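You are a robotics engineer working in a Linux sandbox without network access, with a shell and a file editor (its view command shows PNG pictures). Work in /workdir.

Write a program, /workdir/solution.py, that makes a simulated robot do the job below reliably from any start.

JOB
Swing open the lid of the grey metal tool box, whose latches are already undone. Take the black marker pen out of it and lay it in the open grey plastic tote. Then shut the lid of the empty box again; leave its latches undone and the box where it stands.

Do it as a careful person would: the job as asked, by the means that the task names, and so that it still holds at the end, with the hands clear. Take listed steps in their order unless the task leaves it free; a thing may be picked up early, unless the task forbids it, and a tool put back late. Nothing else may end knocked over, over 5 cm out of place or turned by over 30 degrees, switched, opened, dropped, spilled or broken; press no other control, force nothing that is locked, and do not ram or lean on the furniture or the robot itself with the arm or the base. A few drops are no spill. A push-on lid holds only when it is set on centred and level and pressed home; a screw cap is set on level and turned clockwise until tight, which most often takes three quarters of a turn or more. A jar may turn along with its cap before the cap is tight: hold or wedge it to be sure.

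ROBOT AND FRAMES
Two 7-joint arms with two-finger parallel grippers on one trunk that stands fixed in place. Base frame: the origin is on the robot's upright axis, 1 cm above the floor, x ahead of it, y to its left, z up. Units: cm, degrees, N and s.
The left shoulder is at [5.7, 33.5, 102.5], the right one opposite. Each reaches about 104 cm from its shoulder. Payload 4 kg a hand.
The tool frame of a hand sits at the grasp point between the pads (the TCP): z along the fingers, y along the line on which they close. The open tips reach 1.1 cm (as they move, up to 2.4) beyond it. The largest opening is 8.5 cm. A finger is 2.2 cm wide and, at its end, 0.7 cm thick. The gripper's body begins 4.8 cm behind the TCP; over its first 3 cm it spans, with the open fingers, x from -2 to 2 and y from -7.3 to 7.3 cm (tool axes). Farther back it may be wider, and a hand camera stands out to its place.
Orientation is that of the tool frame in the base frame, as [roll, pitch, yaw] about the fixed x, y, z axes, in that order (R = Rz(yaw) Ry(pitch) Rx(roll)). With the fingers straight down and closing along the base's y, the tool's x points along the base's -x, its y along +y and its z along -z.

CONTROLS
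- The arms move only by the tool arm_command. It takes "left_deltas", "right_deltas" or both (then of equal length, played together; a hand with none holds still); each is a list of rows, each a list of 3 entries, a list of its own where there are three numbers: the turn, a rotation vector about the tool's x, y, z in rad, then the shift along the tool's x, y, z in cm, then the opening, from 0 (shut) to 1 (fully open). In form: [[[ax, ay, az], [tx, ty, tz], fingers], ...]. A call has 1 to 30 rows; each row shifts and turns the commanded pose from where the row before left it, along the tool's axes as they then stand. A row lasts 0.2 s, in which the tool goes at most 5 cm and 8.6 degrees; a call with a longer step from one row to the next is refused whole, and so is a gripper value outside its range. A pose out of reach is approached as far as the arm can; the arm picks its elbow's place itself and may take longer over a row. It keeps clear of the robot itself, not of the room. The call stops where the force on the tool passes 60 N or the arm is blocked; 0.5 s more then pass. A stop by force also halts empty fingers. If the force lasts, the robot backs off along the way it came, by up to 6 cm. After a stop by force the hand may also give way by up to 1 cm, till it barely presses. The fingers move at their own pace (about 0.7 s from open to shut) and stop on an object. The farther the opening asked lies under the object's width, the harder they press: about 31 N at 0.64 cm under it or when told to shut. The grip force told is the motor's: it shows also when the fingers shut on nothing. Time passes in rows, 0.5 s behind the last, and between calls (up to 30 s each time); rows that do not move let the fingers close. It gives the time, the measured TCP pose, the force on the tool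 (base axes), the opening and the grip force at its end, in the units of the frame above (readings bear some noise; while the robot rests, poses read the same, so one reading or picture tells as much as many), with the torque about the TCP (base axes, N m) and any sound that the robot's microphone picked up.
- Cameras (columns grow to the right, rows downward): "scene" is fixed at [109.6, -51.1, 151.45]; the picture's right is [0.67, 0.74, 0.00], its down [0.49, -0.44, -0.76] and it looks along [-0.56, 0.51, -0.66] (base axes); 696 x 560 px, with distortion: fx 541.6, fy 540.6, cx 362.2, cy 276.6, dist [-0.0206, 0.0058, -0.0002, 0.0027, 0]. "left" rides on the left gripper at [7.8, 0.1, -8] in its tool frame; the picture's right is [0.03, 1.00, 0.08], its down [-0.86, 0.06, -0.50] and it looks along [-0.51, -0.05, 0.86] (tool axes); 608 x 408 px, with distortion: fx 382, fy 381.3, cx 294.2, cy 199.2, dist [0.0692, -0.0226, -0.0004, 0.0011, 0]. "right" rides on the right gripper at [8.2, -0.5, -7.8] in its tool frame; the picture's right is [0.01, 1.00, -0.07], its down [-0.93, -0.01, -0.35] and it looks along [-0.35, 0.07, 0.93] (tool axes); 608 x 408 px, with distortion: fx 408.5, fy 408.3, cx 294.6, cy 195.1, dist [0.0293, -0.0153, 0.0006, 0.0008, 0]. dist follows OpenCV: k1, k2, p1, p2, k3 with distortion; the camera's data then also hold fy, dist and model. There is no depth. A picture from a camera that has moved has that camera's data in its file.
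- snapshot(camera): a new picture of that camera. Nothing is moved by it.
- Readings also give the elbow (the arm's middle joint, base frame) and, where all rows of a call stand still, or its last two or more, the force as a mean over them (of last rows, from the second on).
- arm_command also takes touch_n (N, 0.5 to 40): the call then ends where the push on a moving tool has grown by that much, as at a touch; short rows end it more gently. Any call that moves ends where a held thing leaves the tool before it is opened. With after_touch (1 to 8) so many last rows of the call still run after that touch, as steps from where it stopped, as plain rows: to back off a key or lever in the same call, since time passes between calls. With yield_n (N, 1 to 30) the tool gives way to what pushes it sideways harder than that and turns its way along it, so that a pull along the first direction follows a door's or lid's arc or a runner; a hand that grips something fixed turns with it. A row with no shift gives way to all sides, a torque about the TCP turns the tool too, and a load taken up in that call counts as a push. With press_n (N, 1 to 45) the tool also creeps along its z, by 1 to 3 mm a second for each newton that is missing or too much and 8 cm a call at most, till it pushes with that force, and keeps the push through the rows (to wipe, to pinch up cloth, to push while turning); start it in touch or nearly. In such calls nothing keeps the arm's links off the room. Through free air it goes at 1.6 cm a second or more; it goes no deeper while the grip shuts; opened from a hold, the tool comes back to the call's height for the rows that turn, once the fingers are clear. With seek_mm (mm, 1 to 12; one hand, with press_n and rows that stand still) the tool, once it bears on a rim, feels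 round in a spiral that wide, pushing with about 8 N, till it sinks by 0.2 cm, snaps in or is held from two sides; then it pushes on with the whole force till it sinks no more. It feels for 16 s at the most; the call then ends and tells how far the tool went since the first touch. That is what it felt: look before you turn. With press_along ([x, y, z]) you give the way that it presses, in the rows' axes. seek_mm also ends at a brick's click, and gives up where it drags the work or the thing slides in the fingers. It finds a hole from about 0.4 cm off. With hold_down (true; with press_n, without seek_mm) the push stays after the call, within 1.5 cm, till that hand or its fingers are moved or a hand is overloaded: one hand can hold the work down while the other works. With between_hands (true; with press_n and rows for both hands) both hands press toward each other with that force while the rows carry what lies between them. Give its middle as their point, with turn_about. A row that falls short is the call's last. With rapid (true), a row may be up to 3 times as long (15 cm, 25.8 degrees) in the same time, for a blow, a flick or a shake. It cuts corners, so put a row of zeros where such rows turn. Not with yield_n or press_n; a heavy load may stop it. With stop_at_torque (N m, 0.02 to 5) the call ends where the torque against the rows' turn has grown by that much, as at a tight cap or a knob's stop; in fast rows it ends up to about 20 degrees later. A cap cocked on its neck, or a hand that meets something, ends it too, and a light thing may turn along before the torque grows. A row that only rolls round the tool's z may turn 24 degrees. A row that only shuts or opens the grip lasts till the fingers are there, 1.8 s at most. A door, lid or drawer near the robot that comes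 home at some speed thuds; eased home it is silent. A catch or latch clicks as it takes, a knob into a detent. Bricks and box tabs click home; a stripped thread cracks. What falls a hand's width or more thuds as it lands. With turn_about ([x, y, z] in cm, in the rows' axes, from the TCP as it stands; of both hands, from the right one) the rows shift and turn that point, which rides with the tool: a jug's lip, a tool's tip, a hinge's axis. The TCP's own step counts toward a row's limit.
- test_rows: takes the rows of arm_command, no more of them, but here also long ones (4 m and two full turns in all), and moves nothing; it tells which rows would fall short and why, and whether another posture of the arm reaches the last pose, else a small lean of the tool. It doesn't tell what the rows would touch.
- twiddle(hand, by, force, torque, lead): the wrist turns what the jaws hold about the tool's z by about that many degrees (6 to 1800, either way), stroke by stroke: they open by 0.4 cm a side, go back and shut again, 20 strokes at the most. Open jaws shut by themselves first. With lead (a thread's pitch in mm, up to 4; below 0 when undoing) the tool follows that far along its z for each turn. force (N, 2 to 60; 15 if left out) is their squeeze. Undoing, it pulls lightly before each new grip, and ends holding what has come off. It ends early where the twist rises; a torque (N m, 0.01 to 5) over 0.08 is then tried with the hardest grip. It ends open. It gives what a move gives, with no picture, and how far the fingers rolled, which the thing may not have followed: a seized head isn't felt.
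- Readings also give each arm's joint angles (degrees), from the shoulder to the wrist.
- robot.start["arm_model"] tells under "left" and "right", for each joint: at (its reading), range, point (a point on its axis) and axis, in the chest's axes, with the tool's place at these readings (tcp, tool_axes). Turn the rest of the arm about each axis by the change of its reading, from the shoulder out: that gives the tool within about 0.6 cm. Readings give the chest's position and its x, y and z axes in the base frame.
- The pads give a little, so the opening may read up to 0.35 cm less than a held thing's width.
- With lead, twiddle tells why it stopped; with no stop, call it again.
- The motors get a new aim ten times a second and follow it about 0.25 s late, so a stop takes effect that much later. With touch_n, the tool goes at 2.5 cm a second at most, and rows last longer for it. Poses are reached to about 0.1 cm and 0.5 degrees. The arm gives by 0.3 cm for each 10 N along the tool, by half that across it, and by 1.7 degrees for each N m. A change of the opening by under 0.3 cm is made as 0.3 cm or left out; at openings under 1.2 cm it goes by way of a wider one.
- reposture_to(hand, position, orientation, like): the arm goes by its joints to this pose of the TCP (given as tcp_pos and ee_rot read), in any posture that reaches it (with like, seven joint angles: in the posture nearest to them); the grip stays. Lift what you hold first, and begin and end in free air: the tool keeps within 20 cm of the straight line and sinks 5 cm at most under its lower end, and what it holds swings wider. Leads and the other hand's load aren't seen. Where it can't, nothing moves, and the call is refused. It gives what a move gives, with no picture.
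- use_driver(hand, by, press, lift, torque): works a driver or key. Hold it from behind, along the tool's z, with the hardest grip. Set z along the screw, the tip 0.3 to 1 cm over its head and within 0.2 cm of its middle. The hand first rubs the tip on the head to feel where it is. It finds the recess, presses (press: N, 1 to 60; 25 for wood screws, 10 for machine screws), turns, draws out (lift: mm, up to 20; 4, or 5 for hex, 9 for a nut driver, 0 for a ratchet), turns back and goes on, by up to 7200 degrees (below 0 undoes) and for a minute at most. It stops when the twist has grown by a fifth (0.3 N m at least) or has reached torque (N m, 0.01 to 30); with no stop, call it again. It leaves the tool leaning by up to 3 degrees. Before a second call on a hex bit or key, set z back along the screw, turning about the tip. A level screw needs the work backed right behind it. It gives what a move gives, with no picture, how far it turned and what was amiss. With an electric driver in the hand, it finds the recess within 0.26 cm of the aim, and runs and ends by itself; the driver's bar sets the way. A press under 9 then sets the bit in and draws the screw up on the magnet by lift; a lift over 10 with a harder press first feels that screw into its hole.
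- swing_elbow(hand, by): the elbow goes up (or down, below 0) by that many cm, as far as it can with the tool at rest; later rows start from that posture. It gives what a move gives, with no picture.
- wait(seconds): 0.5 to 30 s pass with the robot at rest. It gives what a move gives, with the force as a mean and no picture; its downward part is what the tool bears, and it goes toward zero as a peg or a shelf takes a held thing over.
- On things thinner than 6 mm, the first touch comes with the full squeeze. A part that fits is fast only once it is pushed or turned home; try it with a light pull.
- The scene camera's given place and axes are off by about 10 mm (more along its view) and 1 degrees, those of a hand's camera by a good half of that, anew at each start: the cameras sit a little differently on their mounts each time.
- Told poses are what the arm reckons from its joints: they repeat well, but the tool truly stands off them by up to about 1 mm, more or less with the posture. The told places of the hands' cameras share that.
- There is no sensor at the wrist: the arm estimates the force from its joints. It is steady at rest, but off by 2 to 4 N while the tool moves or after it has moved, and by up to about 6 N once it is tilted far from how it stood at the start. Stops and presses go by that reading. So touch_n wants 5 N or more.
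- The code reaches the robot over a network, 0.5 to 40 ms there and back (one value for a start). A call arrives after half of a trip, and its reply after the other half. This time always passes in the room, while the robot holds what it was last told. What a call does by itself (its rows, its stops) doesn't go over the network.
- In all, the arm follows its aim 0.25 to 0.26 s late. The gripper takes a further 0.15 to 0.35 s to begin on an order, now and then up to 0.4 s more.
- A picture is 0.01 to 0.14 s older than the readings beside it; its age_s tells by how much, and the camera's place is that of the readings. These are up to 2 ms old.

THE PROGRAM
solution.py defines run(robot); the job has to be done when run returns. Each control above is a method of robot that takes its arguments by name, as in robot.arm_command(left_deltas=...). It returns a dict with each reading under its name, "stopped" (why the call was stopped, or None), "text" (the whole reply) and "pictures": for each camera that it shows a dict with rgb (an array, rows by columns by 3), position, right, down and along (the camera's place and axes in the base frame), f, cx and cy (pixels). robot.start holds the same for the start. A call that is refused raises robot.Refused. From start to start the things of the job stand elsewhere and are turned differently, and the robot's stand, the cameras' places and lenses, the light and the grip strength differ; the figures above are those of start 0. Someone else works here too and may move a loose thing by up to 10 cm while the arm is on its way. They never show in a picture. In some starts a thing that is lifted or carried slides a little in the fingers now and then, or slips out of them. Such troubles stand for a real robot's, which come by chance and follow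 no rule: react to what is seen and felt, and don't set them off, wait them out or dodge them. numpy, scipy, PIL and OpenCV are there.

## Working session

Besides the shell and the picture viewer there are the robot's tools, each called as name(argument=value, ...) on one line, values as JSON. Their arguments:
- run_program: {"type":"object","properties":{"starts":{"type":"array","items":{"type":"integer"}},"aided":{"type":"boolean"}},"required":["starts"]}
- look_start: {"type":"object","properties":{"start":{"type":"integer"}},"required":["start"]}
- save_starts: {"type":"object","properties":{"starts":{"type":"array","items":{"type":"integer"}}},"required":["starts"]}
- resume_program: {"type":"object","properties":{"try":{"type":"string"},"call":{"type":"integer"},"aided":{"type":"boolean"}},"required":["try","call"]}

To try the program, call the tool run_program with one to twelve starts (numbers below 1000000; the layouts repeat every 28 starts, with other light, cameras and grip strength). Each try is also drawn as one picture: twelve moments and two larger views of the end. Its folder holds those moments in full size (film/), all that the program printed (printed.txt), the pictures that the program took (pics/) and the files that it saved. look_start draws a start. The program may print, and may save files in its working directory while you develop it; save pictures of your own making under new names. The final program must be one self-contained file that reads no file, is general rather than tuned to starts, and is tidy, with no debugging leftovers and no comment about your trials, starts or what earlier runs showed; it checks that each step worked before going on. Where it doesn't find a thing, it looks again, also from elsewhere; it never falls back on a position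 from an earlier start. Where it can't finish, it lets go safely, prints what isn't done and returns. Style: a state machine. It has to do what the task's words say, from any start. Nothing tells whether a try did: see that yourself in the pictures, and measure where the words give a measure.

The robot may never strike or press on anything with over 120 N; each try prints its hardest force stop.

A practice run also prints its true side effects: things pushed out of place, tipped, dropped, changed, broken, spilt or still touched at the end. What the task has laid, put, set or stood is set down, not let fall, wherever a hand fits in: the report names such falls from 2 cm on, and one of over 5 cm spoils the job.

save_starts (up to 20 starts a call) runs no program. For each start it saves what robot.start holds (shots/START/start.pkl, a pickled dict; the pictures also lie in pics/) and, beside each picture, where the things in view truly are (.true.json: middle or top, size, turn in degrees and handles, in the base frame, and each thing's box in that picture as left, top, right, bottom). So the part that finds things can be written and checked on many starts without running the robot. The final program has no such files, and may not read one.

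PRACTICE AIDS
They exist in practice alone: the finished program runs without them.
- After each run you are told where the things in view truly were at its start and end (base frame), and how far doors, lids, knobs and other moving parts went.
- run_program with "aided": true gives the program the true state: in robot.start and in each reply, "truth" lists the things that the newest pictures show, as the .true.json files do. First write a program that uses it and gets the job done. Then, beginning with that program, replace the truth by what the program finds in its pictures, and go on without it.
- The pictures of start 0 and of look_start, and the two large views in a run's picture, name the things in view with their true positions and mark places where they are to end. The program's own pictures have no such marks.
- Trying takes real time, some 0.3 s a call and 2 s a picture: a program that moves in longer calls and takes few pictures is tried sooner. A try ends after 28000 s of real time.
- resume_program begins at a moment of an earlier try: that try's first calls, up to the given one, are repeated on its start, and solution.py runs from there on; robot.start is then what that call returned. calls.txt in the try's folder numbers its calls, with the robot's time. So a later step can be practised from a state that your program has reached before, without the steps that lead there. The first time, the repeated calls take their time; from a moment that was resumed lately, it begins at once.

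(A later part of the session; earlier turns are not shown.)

```bash
cd /workdir && sed -n 980,1442p solution.py
```

```text
# ------------------------------------------------------------------------------- the job

BENCH_HEIGHT = 76.0
BOX_LOOKOUTS = ((57, 22), (55, 38), (55, 4), (64, 22), (48, 22))
TOTE_LOOKOUTS = ((58, -16), (52, -24), (62, -6))
TOTE_WATCH = ((34, -42, BENCH_HEIGHT + 55), (62, -22, BENCH_HEIGHT + 10), 100)
BOX_VIEWS = (((-19, 10, 36), -2, 55), ((-20, -10, 36), 2, -75), ((-25, 0, 33), 0, 0))
EYES_OVER_BOX = ((-15, 6), (-6, -6), (-15, -11), (-6, 13), (-4, -23), (-17, -22), (-28, -23))
EYES_OVER_TOTE = ((-7, -1), (2, 8), (-8, 12), (2, -6))
NUDGED = np.array([0.5, 0.5, 0.03, 0.3, 0.0005])
LYING = np.array([0.5, 0.5, 0.02, 5, 0.1])
BUMP = 14
MAX_VISITS = 8


def is_box(outline):
    return outline.support() > 0.72 and min(outline.support("lid"), max(
        outline.support("handle"), outline.support("rim"))) > 0.6


def is_tote(outline):
    return outline.visible.mean() > 0.5 and outline.support() > 0.65


class Job:
    """The state machine: each state is a method that returns the next one. The plain course is

    stand_aside > find_box > survey_box > open_lid > check_box > find_tote > find_pen > choose_contact >
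    reach_pen > take_pen > carry_pen > lay_pen > find_pen > check_box > shut_lid > check_box

    A step that hasn't worked leads back to a state that looks, and too many visits lead to give_up.
    """

    def __init__(self, robot):
        self.robot = robot
        self.left, self.right = Arm(robot, "left"), Arm(robot, "right")
        self.hand = self.right
        self.rests = {self.left: self.left.home, self.right: self.right.viewing(*TOTE_WATCH)}
        self.box = self.tote = self.watched_tote = self.pen = self.pen_last_at = None
        self.contact = self.held = self.laying = None
        self.clutter, self.tried_poses = [], []
        self.lid_open = self.pen_seen_again = self.pen_released = self.pen_laid = self.pen_given_up = False

    def run(self):
        state, visits = self.stand_aside, Counter()
        frequent = self.check_box, self.find_pen, self.choose_contact, self.reach_pen
        while state:
            visits[state] += 1
            if visits[state] > MAX_VISITS * (3 if state in frequent else 1):
                state = self.give_up
            try:
                state = state()
            except Exception as error:
                print(f"{state.__name__} broke off: {error!r}")
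                state = None if state == self.give_up else self.give_up
        self.report()

    def report(self):
        undone = [text for text, done in (("the marker pen isn't laid in the tote", self.pen_laid),
                                          ("the lid isn't shut", not self.lid_open)) if not done]
        print("Not done: " + "; ".join(undone) if undone else "Done: the pen is in the tote, the lid is shut.")

    # What is known of the scene

    @property
    def bench_z(self):
        return self.box.world(Box.FOOT * Z)[2]

    @property
    def tote_floor_z(self):
        return self.bench_z + Tote.FLOOR

    @property
    def carry_height(self):
        return max(self.box.origin[2], self.tote.origin[2]) + 3.0

    @property
    def obstacles(self):
        return open_box_obstacles(self.box) + tote_obstacles(self.tote, self.clutter)

    def over_box(self, point):
        x, y, _ = self.box.local(point)
        return Box.FRONT < x < Box.BACK and abs(y) < Box.HALF

    def over_tote(self, point):
        return (np.abs(self.tote.local(point)[:2]) + Tote.RIM_WIDTH < (Tote.HALF_X, Tote.HALF_Y)).all()

    def in_tote(self, pen):
        return all(map(self.over_tote, pen.points())) and pen.origin[2] < self.tote.origin[2] - 3

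    def floor_under(self, point):
        if self.over_box(point):
            return self.box.world(Box.FLOOR * Z)[2]
        return self.tote_floor_z if self.over_tote(point) else self.bench_z

    def roomy_spot_near(self, point):
        """The middle of the box or the tote, or the near end of the gap between them."""
        if self.over_box(point):
            return self.box.world((Box.FRONT / 2, np.clip(self.box.local(point)[1], -10, 10), 0))
        if self.over_tote(point):
            return self.tote.origin
        near_corners = self.box.world((Box.FRONT, -Box.HALF, 0)), self.tote.world((-Tote.HALF_X, Tote.HALF_Y, 0))
        return np.mean(near_corners, axis=0) + 4 * self.box.axes[:, 0]

    def holds_pen(self):
        return PEN_WIDTH[0] < self.hand.opening < PEN_WIDTH[1] and "left the tool" not in self.hand.reply["text"]

    def next_step(self):
        if self.pen_laid or self.pen_given_up:
            return self.shut_lid if self.lid_open else None
        return self.find_tote if self.lid_open else self.open_lid

    # Looking and feeling

    def look(self, eye, at, heading):
        if not self.held:
            self.use(self.left, MAX_OPENING)
        self.hand.travel(self.hand.viewing(eye, at, heading))
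        return self.hand.shoot(self.held)

    def sight_box(self, shot, near, span, yaw_span, scales, freedom):
        """Find the box, shut or open, in a shot and note its place and state; False if it isn't seen."""
        fits = [(*search(shot, model, near, span, yaw_span, scales, freedom), is_open)
                for model, is_open in ((Box.shut_edges, False), (Box.open_edges, True))]
        fits = [fit for fit in fits if is_box(fit[1])]
        if fits:
            self.box, _, self.lid_open = max(fits, key=lambda fit: fit[1].support())
        return bool(fits)

    def sight_box_again(self, shot):
        return self.sight_box(shot, self.box, 12, 24, [self.box.scale], SLIDING)

    def sight_lip(self):
        """Poise the hand before the lip and fit the box again; gives the outline, or None if it moved."""
        model, angle = (Box.open_edges, Box.OPEN) if self.lid_open else (Box.shut_edges, 0)
        self.hand.opening_asked = MAX_OPENING
        if not self.hand.travel(lip_pose(self.hand, self.box, angle).drawn_back(POISE)):
            return None
        shot = self.hand.shoot()
        place = refine([shot], model, self.box, NUDGED, (9, 5, 3))
        outline = Outline(shot, model, place).match(3)
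        if outline.support() < 0.55 or max(outline.support("lip"), outline.support("handle")) < 0.35:
            return None
        self.box = place
        return outline

    def feel_lid(self):
        """The height of the shut lid's top by a light touch, or None if it isn't where it was seen."""
        hand, tip = self.hand, tip_reach(MAX_OPENING)
        seen = Pose(self.box.world((Box.FRONT + 3.5, 0, Box.TOP)) + tip * Z, hand_axes(self.box.yaw, 0))
        if not hand.travel(seen.shifted(1.3 * Z)):
            return None
        hand.move([seen.shifted(-1.2 * Z)], 0.12, touch_n=8)
        touched, felt = hand.reply["stopped"], hand.pose.origin[2]
        hand.move([seen.shifted(4 * Z)], 2.0)
        return felt - tip if touched and abs(felt - seen.origin[2]) < 0.8 else None

    def watch_tote(self):
        """The tote's place as the resting right hand's camera sees it, or None."""
        place, outline = search(self.right.shoot(), Tote.edges, self.tote, 13, 21, [self.tote.scale],
                                np.array([3, 3, 0.02, 5, 0.02]))
        return place if outline.support() > 0.5 else None

    def pen_lookouts(self):
        """Views of box, tote and the bench round them, the nearest to the pen's last place first."""
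        box, tote = self.box, self.tote
        views = [(box.world((x, y, 0)) + 35 * Z, box.world((-13, y, Box.FLOOR)), box.yaw) for x, y in EYES_OVER_BOX]
        views += [(tote.world((x, y, 0)) + 35 * Z, tote.world((-3, y - 3, -Tote.HEIGHT)), tote.yaw - 30)
                  for x, y in EYES_OVER_TOTE]
        last = box.world(Box.FRONT / 2 * X) if self.pen_last_at is None else self.pen_last_at
        return sorted(views, key=lambda view: np.linalg.norm((view[0] - last)[:2]))

    def settled(self, shot, pen):
        """The pen fitted as lying flat on what is under it, if it is that low."""
        middle = np.append(pen.origin[:2], self.floor_under(pen.origin) + Marker.RADIUS)
        if pen.origin[2] > middle[2] + 0.8:
            return pen
        return fit_marker([shot], Marker.along(middle, pen.axis * (1, 1, 0)), LYING)[0]

    def follow_pen(self):
        """Look at the pen from the way in and adjust the contact to it; False if it has gone from there."""
        pen, shown = fit_marker([self.hand.shoot()], self.pen, LYING)
        if not shown or pen.apart(self.pen) > 1.2:
            return self.pen_seen_again
        if self.hand.mount is not None:
            on_pen = self.contact.pose.seen_from(self.pen)
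            self.contact = replace(self.contact, pose=Pose(pen.world(on_pen.origin), pen.axes @ on_pen.axes))
            self.pen = pen
        return True

    # Moves that several states share

    def use(self, arm, opening):
        """Make an arm the working one, with this opening from its next move on; the other one goes to rest."""
        if arm is not self.hand:
            self.hand.opening_asked = MAX_OPENING
            self.hand.travel(self.rests[self.hand])
        self.hand, arm.opening_asked = arm, opening

    def approach(self, gap):
        """Go down the way in until only `gap` is left; False at a bump."""
        pose = self.contact.pose
        bend = pose.shifted(self.contact.way_out)
        if self.hand.move([bend.at_height(self.hand.aim.origin[2]), bend, pose.shifted(gap)], 1.0, touch_n=BUMP):
            return True
        self.tried_poses.append(pose)
        return False

    def rise(self, way_out=0):
        start = self.hand.aim.shifted(way_out)
        top = carried(start, self.held, self.carry_height) if self.held else start.at_height(self.carry_height + 5)
        return self.hand.move([start, higher(start, top)], 3.0)

    def let_go(self, opening=RELEASE_OPENING, way_out=0):
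        self.pen_last_at, self.held = self.hand.pose.origin, None
        self.hand.grip(opening)
        self.rise(way_out)

    def swing_lid(self, start, ease_from, end):
        """Pinch the lip, lead the lid along its arc, ease it onto its stop and let go."""
        if not self.sight_lip():
            return
        hand, width = self.hand, 2 * Box.LIP_HALF * self.box.scale
        shares = (1 - np.cos(np.linspace(0, np.pi, 30))) / 2
        arc = [lip_pose(hand, self.box, start + share * (ease_from - start)) for share in shares]
        last = [lip_pose(hand, self.box, angle) for angle in np.linspace(ease_from, end, 24)]
        if not hand.can_follow(arc[::2] + last[-1:]):
            hand.unwind()
            return
        if hand.move(arc[:1], 1.0) and abs(hand.grip(width - 1.0) - width) < 0.35 and hand.move(arc):
            hand.move(last, touch_n=7)
        hand.grip(MAX_OPENING)
        hand.move([hand.aim.drawn_back(POISE)], 2.0)

    # States

    def stand_aside(self):
        """The right arm makes room and keeps its camera on the right half of the bench."""
        self.use(self.left, MAX_OPENING)
        self.hand.unwind()
        return self.find_box

    def find_box(self):
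        for x, y in BOX_LOOKOUTS:
            shot = self.look((x, y, BENCH_HEIGHT + 59), (x + 2, y, BENCH_HEIGHT), 0)
            near = Place(np.array([x + 13, y, BENCH_HEIGHT - Box.FOOT]))
            if self.sight_box(shot, near, 22, 36, np.arange(0.86, 1.15, 0.04), UNKNOWN):
                return self.survey_box
        return self.give_up

    def survey_box(self):
        """View the box from several sides and touch it, for its exact place and the camera's mount error."""
        model, outlines = Box.open_edges if self.lid_open else Box.shut_edges, []
        for eye, aside, heading in BOX_VIEWS:
            shot = self.look(self.box.world(eye), self.box.world((-14, aside, Box.TOP)), self.box.yaw + heading)
            _, outline = search(shot, model, self.box, 4, 3, self.box.scale * np.array([0.97, 1, 1.03]), UNKNOWN)
            if not is_box(outline):
                return self.find_box
            outlines.append(outline)
        pads = find_pads([outline.shot for outline in outlines])
        self.box, self.hand.mount, strain = calibrate(outlines, pads, self.box)
        if strain > 4:
            return self.find_box
        felt_top = None if self.lid_open else self.feel_lid()
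        close_up = self.sight_lip()
        if not close_up:
            return self.find_box
        self.box, self.hand.mount, strain = calibrate(outlines + [close_up], pads, self.box, felt_top)
        return self.next_step() if strain < 4 else self.find_box

    def check_box(self):
        """See from above where the box stands now and whether its lid is open or shut."""
        box = self.box
        for aside in (0, 7, -7):
            shot = self.look(box.world((-12, aside, 42)), box.world((-10, aside, Box.FLOOR)), box.yaw)
            if self.sight_box_again(shot):
                return self.next_step()
        return self.find_box

    def open_lid(self):
        self.swing_lid(0, Box.OPEN - 6, Box.OPEN - 1)
        return self.check_box

    def shut_lid(self):
        self.swing_lid(Box.OPEN, 6, -1.5)
        return self.check_box

    def find_tote(self):
        scales = [self.tote.scale] if self.tote else np.arange(0.88, 1.13, 0.03)
        freedom = SLIDING if self.tote else np.array([3, 3, 0.3, 5, 0.05])
        for x, y in TOTE_LOOKOUTS:
            near = self.tote or Place(np.array([x + 4, y - 4, self.bench_z + Tote.HEIGHT]))
            shot = self.look((x, y, self.bench_z + 53), (x + 3, y - 5, self.bench_z), -15)
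            tote, outline = search(shot, Tote.edges, near, 20, 36, scales, freedom)
            if not is_tote(outline):
                continue
            shot = self.look(tote.world((-2, 3, 38)), tote.world((-2, 0, -Tote.HEIGHT)), tote.yaw - 15)
            tote = refine([shot], Tote.edges, tote, freedom)
            if is_tote(Outline(shot, Tote.edges, tote).match(2)):
                self.tote = tote
                self.clutter = find_clutter(shot, tote, self.tote_floor_z) + (self.clutter if self.held else [])
                self.watched_tote = self.watch_tote() if self.hand is self.left else None
                return self.carry_pen if self.held else self.find_pen
        return self.give_up

    def find_pen(self):
        """Look from one place after another until two views agree on the pen; also checks the laying."""
        sightings = []
        for eye, at, heading in self.pen_lookouts():
            shot = self.look(eye, at, heading)
            if not sightings and self.over_box(eye) and self.sight_box_again(shot) and not self.lid_open:
                return self.check_box
            sightings.append((shot, spot_marker(shot, at + Marker.RADIUS * Z)))
            pen = find_marker(sightings)
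            if pen and (self.pen or self.over_box(pen.origin) or len(sightings) > 4):
                pen = self.settled(shot, pen)
                moved = pen.apart(self.pen) if self.contact else np.inf
                self.pen_seen_again = moved < 0.8
                self.tried_poses = self.tried_poses if moved < 0.35 else []
                self.pen, self.pen_last_at = pen, pen.origin
                self.pen_laid = self.pen_released and self.in_tote(pen)
                return self.check_box if self.pen_laid else self.choose_contact
        return self.give_up

    def choose_contact(self):
        """Choose the hand that suits best, and how it gets at the pen."""
        pen, obstacles, height, plans = self.pen, self.obstacles, self.carry_height, []
        floor_z, roomy_spot = self.floor_under(pen.origin), self.roomy_spot_near(pen.origin)
        for arm, liking in ((self.left, 1), (self.right, 0)):
            pitch = best_pitch(arm, self.tote, self.tote_floor_z, obstacles, height)
            contacts = [contact for contact in (*pinches(pen, floor_z, pitch), *strokes(pen, roomy_spot))
                        if not any(map(contact.pose.turned_like, self.tried_poses))]
            if contact := best_contact(arm, contacts, pen, floor_z, obstacles, height):
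                plans.append((contact.merit + liking, arm, contact))
        if not plans:
            print("There is no room for the fingers where the pen lies.")
            return self.give_up
        _, arm, self.contact = max(plans, key=lambda plan: plan[0])
        self.use(arm, self.contact.opening)
        return self.reach_pen

    def reach_pen(self):
        """Bring the hand to the pen in stages, making sure at each that the pen still lies there."""
        hand, way_out = self.hand, self.contact.way_out
        if not hand.travel(hand.raised(self.contact.pose.shifted(way_out), self.carry_height + 8)):
            self.tried_poses.append(self.contact.pose)
            return self.find_pen
        if all(self.follow_pen() and self.approach(gap) for gap in (way_out, 1.5 * unit(way_out))):
            if not self.contact.opening:
                return self.draw_pen
            if self.follow_pen():
                return self.take_pen
        bend = self.contact.pose.shifted(way_out)
        self.rise(higher(hand.aim, bend).origin - hand.aim.origin)
        return self.find_pen

    def draw_pen(self):
        """Draw the pen to where the fingers have more room: pressing lightly on it, or pushing it from behind."""
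        hand, contact = self.hand, self.contact
        self.tried_poses.append(contact.pose)
        hand.move([contact.pose.shifted(0.8 * Z), contact.pose.shifted(-2.2 * Z)], 0.15, touch_n=6)
        touch = hand.aim
        if touch.origin[2] > contact.pose.origin[2] - Marker.RADIUS:
            hand.move([touch] * 5 + [touch.shifted(contact.stroke)], 0.3,
                      press_n=7, press_along=(-Z @ touch.axes).tolist())
            hand.aim = hand.pose
        else:
            hand.move(line(touch.shifted(0.25 * Z), contact.stroke), 0.5, touch_n=8)
        hand.move([hand.aim.at_height(contact.pose.origin[2] + 1.5), contact.pose.shifted(1.5 * unit(contact.way_out))])
        self.rise(contact.way_out)
        return self.find_pen

    def take_pen(self):
        """Pinch the pen and lift it out; the opening tells whether it is between the pads."""
        hand, contact = self.hand, self.contact
        self.tried_poses.append(contact.pose)
        hand.move([contact.pose], 0.2, touch_n=8)
        hand.grip(0)
        if not self.holds_pen():
            self.let_go(contact.opening, contact.way_out)
            return self.find_pen
        self.held, self.pen_released = self.pen.seen_from(hand.pose), False
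        self.rise(contact.way_out)
        return self.carry_pen

    def carry_pen(self):
        """Carry the pen low over the rims, and turn it only once it is over the tote."""
        if not self.holds_pen():
            return self.lost_pen
        hand, height, obstacles = self.hand, self.carry_height, self.obstacles
        spheres = np.vstack([hand.spheres(2 * Marker.RADIUS), pen_spheres(self.held)])
        gates = [Pose(self.tote.world((x, Tote.HALF_Y - 5, 0)), hand.aim.axes).at_height(hand.aim.origin[2])
                 for x in (np.clip(self.tote.local(hand.aim.origin)[0], -6, 6), -6)]
        gates = [] if self.over_tote(hand.aim.origin) else gates
        ways = layings(hand, self.held, self.tote, self.tote_floor_z, obstacles, height, heading_of(hand.aim))
        for (_, self.laying), gate in product(ways, gates + [hand.aim]):
            above = carried(self.laying[0], self.held, height)
            path = hand.way_to(hand.aim, gate)[1:-1] + hand.way_to(gate, hand.raised(above, gate.origin[2]))
            path = [higher(pose, carried(pose, self.held, height)) for pose in path] + [above]
            at_ends = clearance(swept([hand.aim, above], spheres), obstacles)
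            if clearance(swept(path, spheres), obstacles) > min(0.8, at_ends - 0.1) and hand.can_follow(path):
                break
        else:
            return self.put_pen_back
        arrived = hand.move(path)
        if not self.holds_pen():
            return self.lost_pen
        if hand is self.left and self.watched_tote:
            now = self.watch_tote()
            if not now or now.apart(self.watched_tote, 15) > 1.2:
                return self.find_tote
        return self.lay_pen if arrived else self.carry_pen

    def lay_pen(self):
        """Lower the pen and let go of it only once it is down on the tote's floor."""
        hand, path = self.hand, [pose.shifted(0.3 * Z) for pose in self.laying]
        if self.holds_pen() and hand.move([path[0].shifted(1.5 * Z)], 1.0, touch_n=BUMP):
            hand.move(path[:1], 0.08, touch_n=6)
            if path[0].origin[2] > path[-1].origin[2] + 0.3:
                hand.move(path, 0.5, touch_n=20)
        if not self.holds_pen():
            return self.lost_pen
        if hand.pose.origin[2] > path[-1].origin[2] + 1.5:
            self.rise()
            return self.find_tote
        self.pen_released = True
        self.let_go()
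        return self.find_pen

    def lost_pen(self):
        print("The pen has slipped out of the fingers.")
        self.contact = None
        self.let_go()
        return self.find_pen

    def put_pen_back(self):
        """Set the pen down where it was taken."""
        hand, contact = self.hand, self.contact
        bend = contact.pose.shifted(contact.way_out)
        if hand.travel(bend):
            hand.move([contact.pose], 0.3, touch_n=8)
        else:
            hand.move([hand.aim.at_height(contact.pose.origin[2])], 0.5, touch_n=8)
        self.let_go(contact.opening, contact.way_out)
        hand.unwind()
        return self.find_pen

    def give_up(self):
        """Set a held pen down and leave it. An emptied box is still shut."""
        if self.held:
            self.put_pen_back()
        if self.pen and not (self.pen_given_up or self.pen_laid or self.over_box(self.pen_last_at)):
            self.pen_given_up = True
            return self.check_box
        self.hand.grip(MAX_OPENING)
        self.hand.move([self.hand.raised(self.hand.aim, self.hand.home.origin[2])])
        return None


def run(robot):
    Job(robot).run()
```

View /workdir/runs/024_start116/film.png

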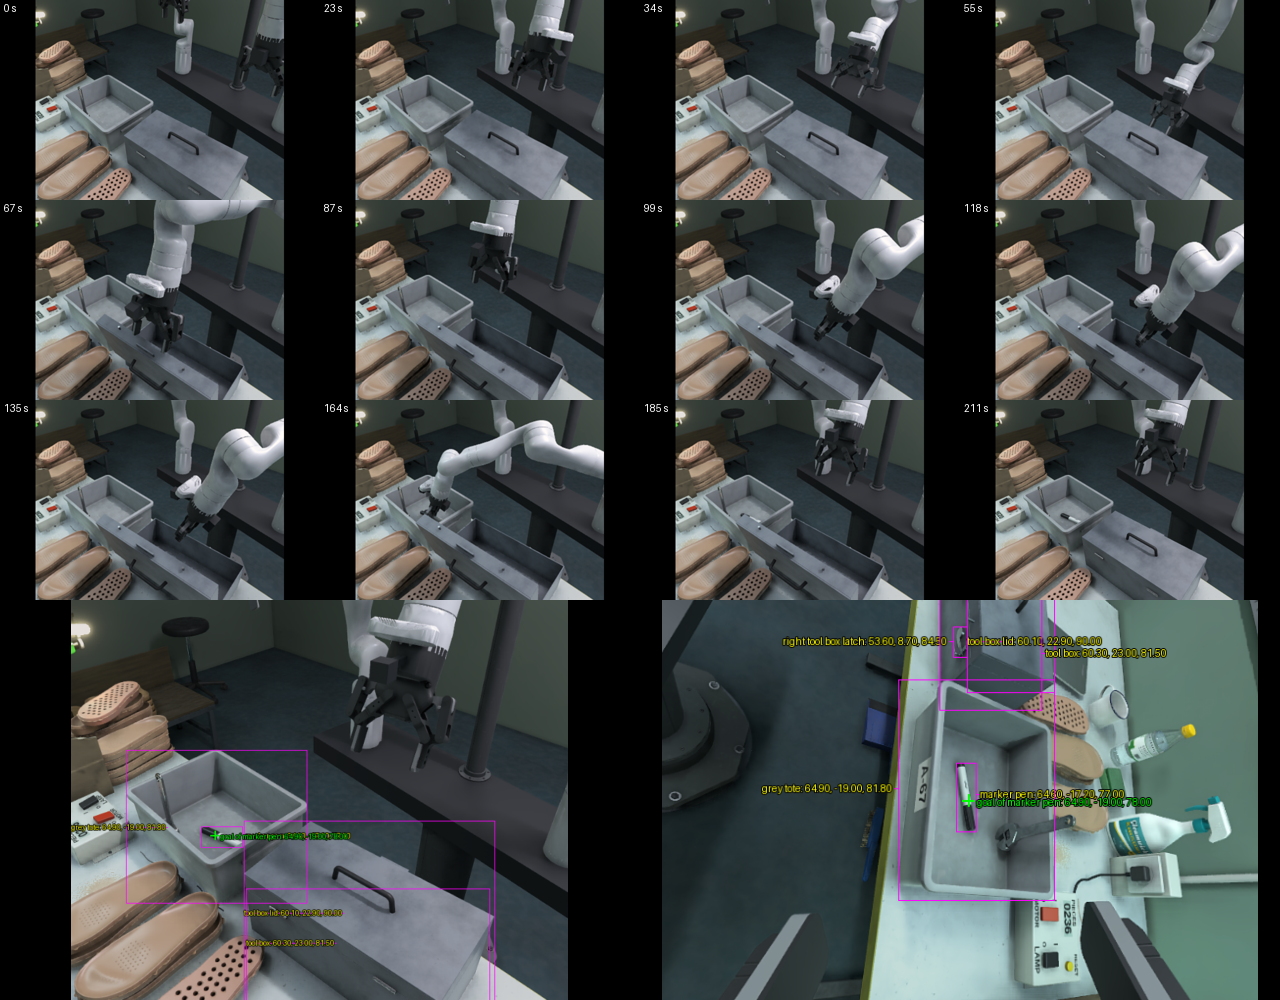

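View /workdir/runs/024_start120/film.png

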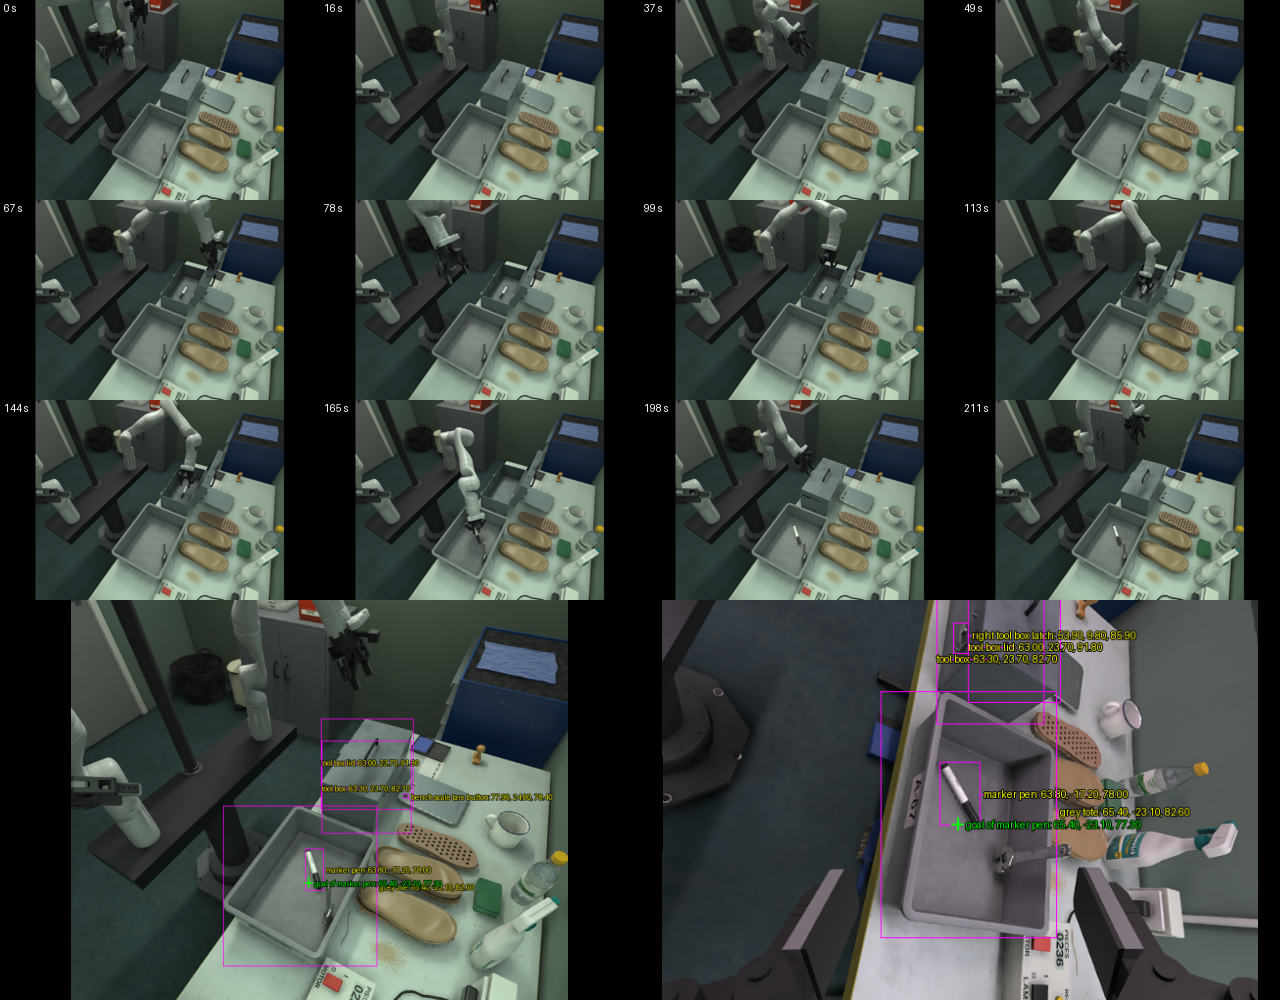

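run_program(starts=[124,125,126,127,4021,17358,90417,233806,410552,577219,768044,951390])

```text
start 124: the program ran to its end; ended at 222 s after 132 calls; force stops 0; side effects: none; picture: runs/025_start124/film.png
truly, at the start (base frame, cm): tool box lid middle [63.0, 23.3, 90.0], turned to -0.0 degrees (shut 0.0, open 105.0); grey tote middle [58.6, -27.3, 81.1], turned 86.0 degrees; adjustable spanner middle [49.4, -21.4, 85.6], turned 36.0 degrees; right tool box latch middle [52.6, 11.2, 84.3], turned to 80.0 degrees (shut 0.0, open 80.0); left tool box latch middle [54.1, 32.2, 84.3], turned to 80.0 degrees (shut 0.0, open 80.0)
truly, at the end (base frame, cm): tool box lid middle [63.2, 23.1, 90.0], turned to -0.0 degrees (shut 0.0, open 105.0); marker pen middle [61.4, -25.7, 76.6], turned -80.0 degrees; grey tote middle [58.6, -27.3, 81.1], turned 86.0 degrees; left tool box latch middle [54.3, 32.1, 84.3], turned to 80.0 degrees (shut 0.0, open 80.0); right tool box latch middle [52.7, 11.2, 84.3], turned to 80.0 degrees (shut 0.0, open 80.0); tool box middle [63.4, 23.1, 81.2], turned 176.0 degrees; adjustable spanner middle [49.4, -21.4, 85.6], turned 36.0 degrees
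truly, parts that move: tool box lid turns from 0 (shut) to 105 (open) degrees: -0 at the start, -0 to 105 on the way, -0 at the end; right tool box latch turns from 0 (shut) to 80 (open) degrees: 80 at the start, 80 to 80 on the way, 80 at the end; left tool box latch turns from 0 (shut) to 80 (open) degrees: 80 at the start, 80 to 80 on the way, 80 at the end; bench scale tare button slides from 0 (shut) to 2 (open) mm: -0 at the start, -0 to -0 on the way, -0 at the end; motor switch turns from 8 (shut) to -8 (open) degrees: 8 at the start, 8 to 8 on the way, 8 at the end; lamp switch turns from 8 (shut) to -8 (open) degrees: -8 at the start, -8 to -8 on the way, -8 at the end; reset key slides from 0 (shut) to 3 (open) mm: -0 at the start, -0 to -0 on the way, -0 at the end
The pen has slipped out of the fingers.
Done: the pen is in the tote, the lid is shut.

start 125: the program ran to its end; ended at 184 s after 113 calls; force stops 0; side effects: none; picture: runs/025_start125/film.png
truly, at the start (base frame, cm): tool box lid middle [59.7, 21.7, 90.4], turned to -0.0 degrees (shut 0.0, open 105.0); grey tote middle [62.6, -23.9, 81.1], turned -85.0 degrees; left tool box latch middle [49.5, 30.3, 84.5], turned to 80.0 degrees (shut 0.0, open 80.0); right tool box latch middle [49.8, 8.2, 84.5], turned to 80.0 degrees (shut 0.0, open 80.0); tool box middle [59.9, 21.7, 81.2], turned -179.0 degrees
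truly, at the end (base frame, cm): tool box lid middle [60.0, 21.7, 90.4], turned to -0.0 degrees (shut 0.0, open 105.0); marker pen middle [60.0, -20.6, 76.2], turned -55.0 degrees; grey tote middle [62.6, -23.9, 81.1], turned -85.0 degrees; left tool box latch middle [49.8, 30.3, 84.5], turned to 80.0 degrees (shut 0.0, open 80.0); right tool box latch middle [50.1, 8.2, 84.5], turned to 80.0 degrees (shut 0.0, open 80.0); tool box middle [60.2, 21.7, 81.2], turned -179.0 degrees
truly, parts that move: tool box lid turns from 0 (shut) to 105 (open) degrees: -0 at the start, -0 to 105 on the way, -0 at the end; left tool box latch turns from 0 (shut) to 80 (open) degrees: 80 at the start, 80 to 80 on the way, 80 at the end; right tool box latch turns from 0 (shut) to 80 (open) degrees: 80 at the start, 80 to 80 on the way, 80 at the end; motor switch turns from 8 (shut) to -8 (open) degrees: 8 at the start, 8 to 8 on the way, 8 at the end; lamp switch turns from 8 (shut) to -8 (open) degrees: -8 at the start, -8 to -8 on the way, -8 at the end; reset key slides from 0 (shut) to 3 (open) mm: -0 at the start, -0 to -0 on the way, -0 at the end; bench scale tare button slides from 0 (shut) to 2 (open) mm: -0 at the start, -0 to -0 on the way, -0 at the end
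Done: the pen is in the tote, the lid is shut.

start 126: the program ran to its end; ended at 206 s after 125 calls; force stops 0; side effects: none; picture: runs/025_start126/film.png
truly, at the start (base frame, cm): tool box lid middle [58.0, 31.2, 91.7], turned to -0.0 degrees (shut 0.0, open 105.0); grey tote middle [64.7, -14.3, 81.8], turned -83.0 degrees; left tool box latch middle [47.0, 39.6, 85.5], turned to 80.0 degrees (shut 0.0, open 80.0); right tool box latch middle [48.4, 16.6, 85.5], turned to 80.0 degrees (shut 0.0, open 80.0); tool box middle [58.3, 31.2, 82.1], turned -176.0 degrees
truly, at the end (base frame, cm): tool box lid middle [58.0, 31.2, 91.7], turned to -0.0 degrees (shut 0.0, open 105.0); marker pen middle [62.2, -8.2, 77.0], turned -98.0 degrees; grey tote middle [64.7, -14.3, 81.8], turned -83.0 degrees; left tool box latch middle [47.0, 39.6, 85.5], turned to 80.0 degrees (shut 0.0, open 80.0); right tool box latch middle [48.4, 16.6, 85.5], turned to 80.0 degrees (shut 0.0, open 80.0); tool box middle [58.2, 31.2, 82.1], turned -176.0 degrees
truly, parts that move: tool box lid turns from 0 (shut) to 105 (open) degrees: -0 at the start, -0 to 105 on the way, -0 at the end; left tool box latch turns from 0 (shut) to 80 (open) degrees: 80 at the start, 80 to 80 on the way, 80 at the end; right tool box latch turns from 0 (shut) to 80 (open) degrees: 80 at the start, 80 to 80 on the way, 80 at the end; motor switch turns from 8 (shut) to -8 (open) degrees: 8 at the start, 8 to 8 on the way, 8 at the end; lamp switch turns from 8 (shut) to -8 (open) degrees: -8 at the start, -8 to -8 on the way, -8 at the end; bench scale tare button slides from 0 (shut) to 2 (open) mm: -0 at the start, -0 to -0 on the way, -0 at the end
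Done: the pen is in the tote, the lid is shut.

start 127: the program ran to its end; ended at 183 s after 113 calls; force stops 0; side effects: none; picture: runs/025_start127/film.png
truly, at the start (base frame, cm): tool box lid middle [58.6, 21.2, 92.2], turned to -0.0 degrees (shut 0.0, open 105.0); grey tote middle [61.9, -21.6, 82.0], turned -88.0 degrees; right tool box latch middle [49.6, 6.5, 86.1], turned to 80.0 degrees (shut 0.0, open 80.0); left tool box latch middle [47.5, 29.2, 86.1], turned to 80.0 degrees (shut 0.0, open 80.0)
truly, at the end (base frame, cm): tool box lid middle [58.6, 21.2, 92.2], turned to -0.0 degrees (shut 0.0, open 105.0); marker pen middle [60.0, -19.6, 77.7], turned -88.0 degrees; grey tote middle [61.9, -21.6, 82.0], turned -88.0 degrees; left tool box latch middle [47.4, 29.2, 86.1], turned to 80.0 degrees (shut 0.0, open 80.0); right tool box latch middle [49.6, 6.5, 86.1], turned to 80.0 degrees (shut 0.0, open 80.0); tool box middle [58.9, 21.2, 82.7], turned -174.0 degrees
truly, parts that move: tool box lid turns from 0 (shut) to 105 (open) degrees: -0 at the start, -0 to 105 on the way, -0 at the end; right tool box latch turns from 0 (shut) to 80 (open) degrees: 80 at the start, 80 to 80 on the way, 80 at the end; left tool box latch turns from 0 (shut) to 80 (open) degrees: 80 at the start, 80 to 80 on the way, 80 at the end; motor switch turns from 8 (shut) to -8 (open) degrees: 8 at the start, 8 to 8 on the way, 8 at the end; lamp switch turns from 8 (shut) to -8 (open) degrees: -8 at the start, -8 to -8 on the way, -8 at the end; reset key slides from 0 (shut) to 3 (open) mm: -0 at the start, -0 to -0 on the way, -0 at the end; bench scale tare button slides from 0 (shut) to 2 (open) mm: -0 at the start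, -0 to -0 on the way, -0 at the end
Done: the pen is in the tote, the lid is shut.

start 4021: the program ran to its end; ended at 188 s after 113 calls; force stops 0; side effects: none; picture: runs/025_start4021/film.png
truly, at the start (base frame, cm): tool box lid middle [63.8, 19.4, 92.0], turned to -0.0 degrees (shut 0.0, open 105.0); grey tote middle [63.9, -23.3, 82.8], turned -91.0 degrees; right tool box latch middle [53.6, 6.7, 86.2], turned to 80.0 degrees (shut 0.0, open 80.0); left tool box latch middle [54.3, 28.3, 86.2], turned to 80.0 degrees (shut 0.0, open 80.0)
truly, at the end (base frame, cm): tool box lid middle [64.0, 19.5, 92.0], turned to -0.0 degrees (shut 0.0, open 105.0); marker pen middle [64.0, -19.2, 78.3], turned -46.0 degrees; grey tote middle [63.9, -23.3, 82.8], turned -91.0 degrees; left tool box latch middle [54.5, 28.4, 86.2], turned to 80.0 degrees (shut 0.0, open 80.0); right tool box latch middle [53.7, 6.8, 86.2], turned to 80.0 degrees (shut 0.0, open 80.0); tool box middle [64.2, 19.5, 83.0], turned 178.0 degrees
truly, parts that move: tool box lid turns from 0 (shut) to 105 (open) degrees: -0 at the start, -0 to 105 on the way, -0 at the end; right tool box latch turns from 0 (shut) to 80 (open) degrees: 80 at the start, 80 to 80 on the way, 80 at the end; left tool box latch turns from 0 (shut) to 80 (open) degrees: 80 at the start, 80 to 80 on the way, 80 at the end; bench scale tare button slides from 0 (shut) to 2 (open) mm: -0 at the start, -0 to -0 on the way, -0 at the end; motor switch turns from 8 (shut) to -8 (open) degrees: 8 at the start, 8 to 8 on the way, 8 at the end; lamp switch turns from 8 (shut) to -8 (open) degrees: -8 at the start, -8 to -8 on the way, -8 at the end
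Done: the pen is in the tote, the lid is shut.

start 17358: the program ran to its end; ended at 187 s after 113 calls; force stops 0; side effects: none; picture: runs/025_start17358/film.png
truly, at the start (base frame, cm): tool box lid middle [60.3, 24.7, 89.9], turned to -0.0 degrees (shut 0.0, open 105.0); grey tote middle [66.7, -18.0, 80.9], turned -85.0 degrees; right tool box latch middle [51.6, 11.1, 84.2], turned to 80.0 degrees (shut 0.0, open 80.0); left tool box latch middle [50.0, 32.4, 84.2], turned to 80.0 degrees (shut 0.0, open 80.0)
truly, at the end (base frame, cm): tool box lid middle [60.9, 24.8, 89.9], turned to -0.0 degrees (shut 0.0, open 105.0); marker pen middle [66.8, -16.0, 76.4], turned -70.0 degrees; grey tote middle [66.7, -18.0, 80.9], turned -85.0 degrees; left tool box latch middle [50.6, 32.4, 84.2], turned to 80.0 degrees (shut 0.0, open 80.0); right tool box latch middle [52.3, 11.1, 84.2], turned to 80.0 degrees (shut 0.0, open 80.0); tool box middle [61.2, 24.8, 81.0], turned -175.0 degrees
truly, parts that move: tool box lid turns from 0 (shut) to 105 (open) degrees: -0 at the start, -0 to 105 on the way, -0 at the end; right tool box latch turns from 0 (shut) to 80 (open) degrees: 80 at the start, 80 to 80 on the way, 80 at the end; left tool box latch turns from 0 (shut) to 80 (open) degrees: 80 at the start, 80 to 80 on the way, 80 at the end; bench scale tare button slides from 0 (shut) to 2 (open) mm: -0 at the start, -0 to -0 on the way, -0 at the end; motor switch turns from 8 (shut) to -8 (open) degrees: 8 at the start, 8 to 8 on the way, 8 at the end; lamp switch turns from 8 (shut) to -8 (open) degrees: -8 at the start, -8 to -8 on the way, -8 at the end; reset key slides from 0 (shut) to 3 (open) mm: -0 at the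 start, -0 to -0 on the way, -0 at the end
Done: the pen is in the tote, the lid is shut.

start 90417: the program ran to its end; ended at 186 s after 113 calls; force stops 0; side effects: none; picture: runs/025_start90417/film.png
truly, at the start (base frame, cm): tool box lid middle [60.8, 21.1, 90.3], turned to -0.0 degrees (shut 0.0, open 105.0); grey tote middle [61.5, -21.9, 81.7], turned -91.0 degrees; left tool box latch middle [51.7, 29.9, 84.6], turned to 80.0 degrees (shut 0.0, open 80.0); right tool box latch middle [50.6, 8.9, 84.6], turned to 80.0 degrees (shut 0.0, open 80.0)
truly, at the end (base frame, cm): tool box lid middle [60.8, 21.1, 90.3], turned to -0.0 degrees (shut 0.0, open 105.0); marker pen middle [61.7, -20.1, 76.9], turned -76.0 degrees; grey tote middle [61.5, -21.9, 81.7], turned -91.0 degrees; left tool box latch middle [51.7, 29.9, 84.6], turned to 80.0 degrees (shut 0.0, open 80.0); right tool box latch middle [50.5, 8.9, 84.6], turned to 80.0 degrees (shut 0.0, open 80.0); tool box middle [61.0, 21.1, 81.5], turned 177.0 degrees; bench scale tare button middle [78.9, 19.2, 77.5], slid to -0.0 (shut 0.0, open 0.2)
truly, parts that move: tool box lid turns from 0 (shut) to 105 (open) degrees: -0 at the start, -0 to 105 on the way, -0 at the end; left tool box latch turns from 0 (shut) to 80 (open) degrees: 80 at the start, 80 to 80 on the way, 80 at the end; right tool box latch turns from 0 (shut) to 80 (open) degrees: 80 at the start, 80 to 80 on the way, 80 at the end; bench scale tare button slides from 0 (shut) to 2 (open) mm: -0 at the start, -0 to -0 on the way, -0 at the end; motor switch turns from 8 (shut) to -8 (open) degrees: 8 at the start, 8 to 8 on the way, 8 at the end; lamp switch turns from 8 (shut) to -8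 (open) degrees: -8 at the start, -8 to -8 on the way, -8 at the end; reset key slides from 0 (shut) to 3 (open) mm: -0 at the start, -0 to -0 on the way, -0 at the end
Done: the pen is in the tote, the lid is shut.

start 233806: the program ran to its end; ended at 173 s after 109 calls; force stops 0; side effects: none; picture: runs/025_start233806/film.png
truly, at the start (base frame, cm): tool box lid middle [55.7, 30.3, 92.6], turned to -0.0 degrees (shut 0.0, open 105.0); grey tote middle [61.2, -13.4, 82.4], turned -84.0 degrees; left tool box latch middle [44.1, 38.4, 86.3], turned to 80.0 degrees (shut 0.0, open 80.0); right tool box latch middle [46.5, 15.1, 86.3], turned to 80.0 degrees (shut 0.0, open 80.0); tool box middle [55.9, 30.3, 82.8], turned -174.0 degrees
truly, at the end (base frame, cm): tool box lid middle [55.6, 30.4, 92.6], turned to -0.0 degrees (shut 0.0, open 105.0); marker pen middle [59.4, -14.1, 77.5], turned -40.0 degrees; grey tote middle [61.2, -13.4, 82.4], turned -84.0 degrees; left tool box latch middle [44.1, 38.6, 86.3], turned to 80.0 degrees (shut 0.0, open 80.0); right tool box latch middle [46.3, 15.3, 86.3], turned to 80.0 degrees (shut 0.0, open 80.0); tool box middle [55.9, 30.5, 82.8], turned -175.0 degrees
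truly, parts that move: tool box lid turns from 0 (shut) to 105 (open) degrees: -0 at the start, -0 to 105 on the way, -0 at the end; left tool box latch turns from 0 (shut) to 80 (open) degrees: 80 at the start, 80 to 80 on the way, 80 at the end; right tool box latch turns from 0 (shut) to 80 (open) degrees: 80 at the start, 80 to 80 on the way, 80 at the end; motor switch turns from 8 (shut) to -8 (open) degrees: 8 at the start, 8 to 8 on the way, 8 at the end; lamp switch turns from 8 (shut) to -8 (open) degrees: -8 at the start, -8 to -8 on the way, -8 at the end; reset key slides from 0 (shut) to 3 (open) mm: -0 at the start, -0 to -0 on the way, -0 at the end; bench scale tare button slides from 0 (shut) to 2 (open) mm: -0 at the start, -0 to -0 on the way, -0 at the end
Done: the pen is in the tote, the lid is shut.

start 410552: the program ran to its end; ended at 212 s after 132 calls; force stops 0; side effects: none; picture: runs/025_start410552/film.png
truly, at the start (base frame, cm): tool box lid middle [58.2, 22.3, 89.6], turned to -0.0 degrees (shut 0.0, open 105.0); grey tote middle [61.5, -22.5, 81.4], turned -87.0 degrees; left tool box latch middle [48.8, 30.6, 84.0], turned to 80.0 degrees (shut 0.0, open 80.0); right tool box latch middle [48.6, 9.8, 84.0], turned to 80.0 degrees (shut 0.0, open 80.0)
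truly, at the end (base frame, cm): tool box lid middle [58.3, 22.4, 89.6], turned to -0.0 degrees (shut 0.0, open 105.0); marker pen middle [61.3, -18.8, 76.4], turned -57.0 degrees; grey tote middle [61.5, -22.5, 81.4], turned -87.0 degrees; left tool box latch middle [48.9, 30.6, 84.0], turned to 80.0 degrees (shut 0.0, open 80.0); right tool box latch middle [48.8, 9.8, 84.0], turned to 80.0 degrees (shut 0.0, open 80.0); tool box middle [58.5, 22.4, 81.0], turned 180.0 degrees; bench scale tare button middle [76.4, 21.4, 77.0], slid to -0.0 (shut 0.0, open 0.2)
truly, parts that move: tool box lid turns from 0 (shut) to 105 (open) degrees: -0 at the start, -0 to 105 on the way, -0 at the end; left tool box latch turns from 0 (shut) to 80 (open) degrees: 80 at the start, 80 to 80 on the way, 80 at the end; right tool box latch turns from 0 (shut) to 80 (open) degrees: 80 at the start, 80 to 80 on the way, 80 at the end; bench scale tare button slides from 0 (shut) to 2 (open) mm: -0 at the start, -0 to -0 on the way, -0 at the end; motor switch turns from 8 (shut) to -8 (open) degrees: 8 at the start, 8 to 8 on the way, 8 at the end; lamp switch turns from 8 (shut) to -8 (open) degrees: -8 at the start, -8 to -8 on the way, -8 at the end; reset key slides from 0 (shut) to 3 (open) mm: -0 at the start, -0 to -0 on the way, -0 at the end
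The pen has slipped out of the fingers.
Done: the pen is in the tote, the lid is shut.

start 577219: the program ran to its end; ended at 174 s after 109 calls; force stops 0; side effects: none; picture: runs/025_start577219/film.png
truly, at the start (base frame, cm): tool box lid middle [59.5, 25.9, 91.5], turned to -0.0 degrees (shut 0.0, open 105.0); grey tote middle [59.4, -19.9, 83.2], turned -92.0 degrees; left tool box latch middle [50.9, 35.0, 85.9], turned to 80.0 degrees (shut 0.0, open 80.0); right tool box latch middle [48.8, 14.3, 85.9], turned to 80.0 degrees (shut 0.0, open 80.0); tool box middle [59.7, 25.9, 82.8], turned 174.0 degrees; black rubber string middle [72.5, -7.3, 77.1]
truly, at the end (base frame, cm): tool box lid middle [59.4, 26.0, 91.5], turned to -0.0 degrees (shut 0.0, open 105.0); marker pen middle [57.9, -15.7, 78.3], turned -77.0 degrees; grey tote middle [59.4, -19.9, 83.2], turned -92.0 degrees; left tool box latch middle [50.7, 35.1, 85.9], turned to 80.0 degrees (shut 0.0, open 80.0); right tool box latch middle [48.6, 14.4, 85.9], turned to 80.0 degrees (shut 0.0, open 80.0); tool box middle [59.6, 25.9, 82.8], turned 174.0 degrees; untrimmed left sole middle [57.1, -62.8, 86.8], turned -86.0 degrees
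truly, parts that move: tool box lid turns from 0 (shut) to 105 (open) degrees: -0 at the start, -0 to 105 on the way, -0 at the end; left tool box latch turns from 0 (shut) to 80 (open) degrees: 80 at the start, 80 to 80 on the way, 80 at the end; right tool box latch turns from 0 (shut) to 80 (open) degrees: 80 at the start, 80 to 80 on the way, 80 at the end; bench scale tare button slides from 0 (shut) to 2 (open) mm: -0 at the start, -0 to -0 on the way, -0 at the end; motor switch turns from 8 (shut) to -8 (open) degrees: 8 at the start, 8 to 8 on the way, 8 at the end; lamp switch turns from 8 (shut) to -8 (open) degrees: -8 at the start, -8 to -8 on the way, -8 at the end; reset key slides from 0 (shut) to 3 (open) mm: -0 at the start, -0 to -0 on the way, -0 at the end
Done: the pen is in the tote, the lid is shut.

start 768044: the program ran to its end; ended at 190 s after 113 calls; force stops 0; side effects: none; picture: runs/025_start768044/film.png
truly, at the start (base frame, cm): tool box lid middle [59.3, 22.8, 90.0], turned to -0.0 degrees (shut 0.0, open 105.0); grey tote middle [64.9, -19.0, 81.8], turned -83.0 degrees; right tool box latch middle [52.8, 8.7, 84.5], turned to 80.0 degrees (shut 0.0, open 80.0); left tool box latch middle [48.4, 28.8, 84.5], turned to 80.0 degrees (shut 0.0, open 80.0)
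truly, at the end (base frame, cm): tool box lid middle [59.4, 22.9, 90.0], turned to -0.0 degrees (shut 0.0, open 105.0); marker pen middle [65.0, -19.2, 77.0], turned -83.0 degrees; grey tote middle [64.9, -19.0, 81.8], turned -83.0 degrees; left tool box latch middle [48.5, 28.9, 84.5], turned to 80.0 degrees (shut 0.0, open 80.0); right tool box latch middle [52.8, 8.7, 84.5], turned to 80.0 degrees (shut 0.0, open 80.0); tool box middle [59.6, 22.9, 81.5], turned -168.0 degrees
truly, parts that move: tool box lid turns from 0 (shut) to 105 (open) degrees: -0 at the start, -0 to 105 on the way, -0 at the end; right tool box latch turns from 0 (shut) to 80 (open) degrees: 80 at the start, 80 to 80 on the way, 80 at the end; left tool box latch turns from 0 (shut) to 80 (open) degrees: 80 at the start, 80 to 80 on the way, 80 at the end; bench scale tare button slides from 0 (shut) to 2 (open) mm: -0 at the start, -0 to -0 on the way, -0 at the end; motor switch turns from 8 (shut) to -8 (open) degrees: 8 at the start, 8 to 8 on the way, 8 at the end; lamp switch turns from 8 (shut) to -8 (open) degrees: -8 at the start, -8 to -8 on the way, -8 at the end; reset key slides from 0 (shut) to 3 (open) mm: -0 at the start, -0 to -0 on the way, -0 at the end
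Done: the pen is in the tote, the lid is shut.

start 951390: the program ran to its end; ended at 172 s after 109 calls; force stops 0; side effects: none; picture: runs/025_start951390/film.png
truly, at the start (base frame, cm): tool box lid middle [55.7, 30.3, 92.6], turned to -0.0 degrees (shut 0.0, open 105.0); grey tote middle [61.2, -13.4, 82.4], turned -84.0 degrees; right tool box latch middle [46.5, 15.1, 86.3], turned to 80.0 degrees (shut 0.0, open 80.0); left tool box latch middle [44.1, 38.4, 86.3], turned to 80.0 degrees (shut 0.0, open 80.0); tool box middle [55.9, 30.3, 82.8], turned -174.0 degrees
truly, at the end (base frame, cm): tool box lid middle [56.4, 30.3, 92.6], turned to -0.0 degrees (shut 0.0, open 105.0); marker pen middle [59.6, -11.7, 77.6], turned -84.0 degrees; grey tote middle [61.2, -13.4, 82.4], turned -84.0 degrees; left tool box latch middle [44.9, 38.5, 86.3], turned to 80.0 degrees (shut 0.0, open 80.0); right tool box latch middle [47.2, 15.2, 86.3], turned to 80.0 degrees (shut 0.0, open 80.0); tool box middle [56.7, 30.3, 82.8], turned -174.0 degrees
truly, parts that move: tool box lid turns from 0 (shut) to 105 (open) degrees: -0 at the start, -0 to 105 on the way, -0 at the end; right tool box latch turns from 0 (shut) to 80 (open) degrees: 80 at the start, 80 to 80 on the way, 80 at the end; left tool box latch turns from 0 (shut) to 80 (open) degrees: 80 at the start, 80 to 80 on the way, 80 at the end; bench scale tare button slides from 0 (shut) to 2 (open) mm: -0 at the start, -0 to -0 on the way, -0 at the end; motor switch turns from 8 (shut) to -8 (open) degrees: 8 at the start, 8 to 8 on the way, 8 at the end; lamp switch turns from 8 (shut) to -8 (open) degrees: -8 at the start, -8 to -8 on the way, -8 at the end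; reset key slides from 0 (shut) to 3 (open) mm: -0 at the start, -0 to -0 on the way, -0 at the end
Done: the pen is in the tote, the lid is shut.
```

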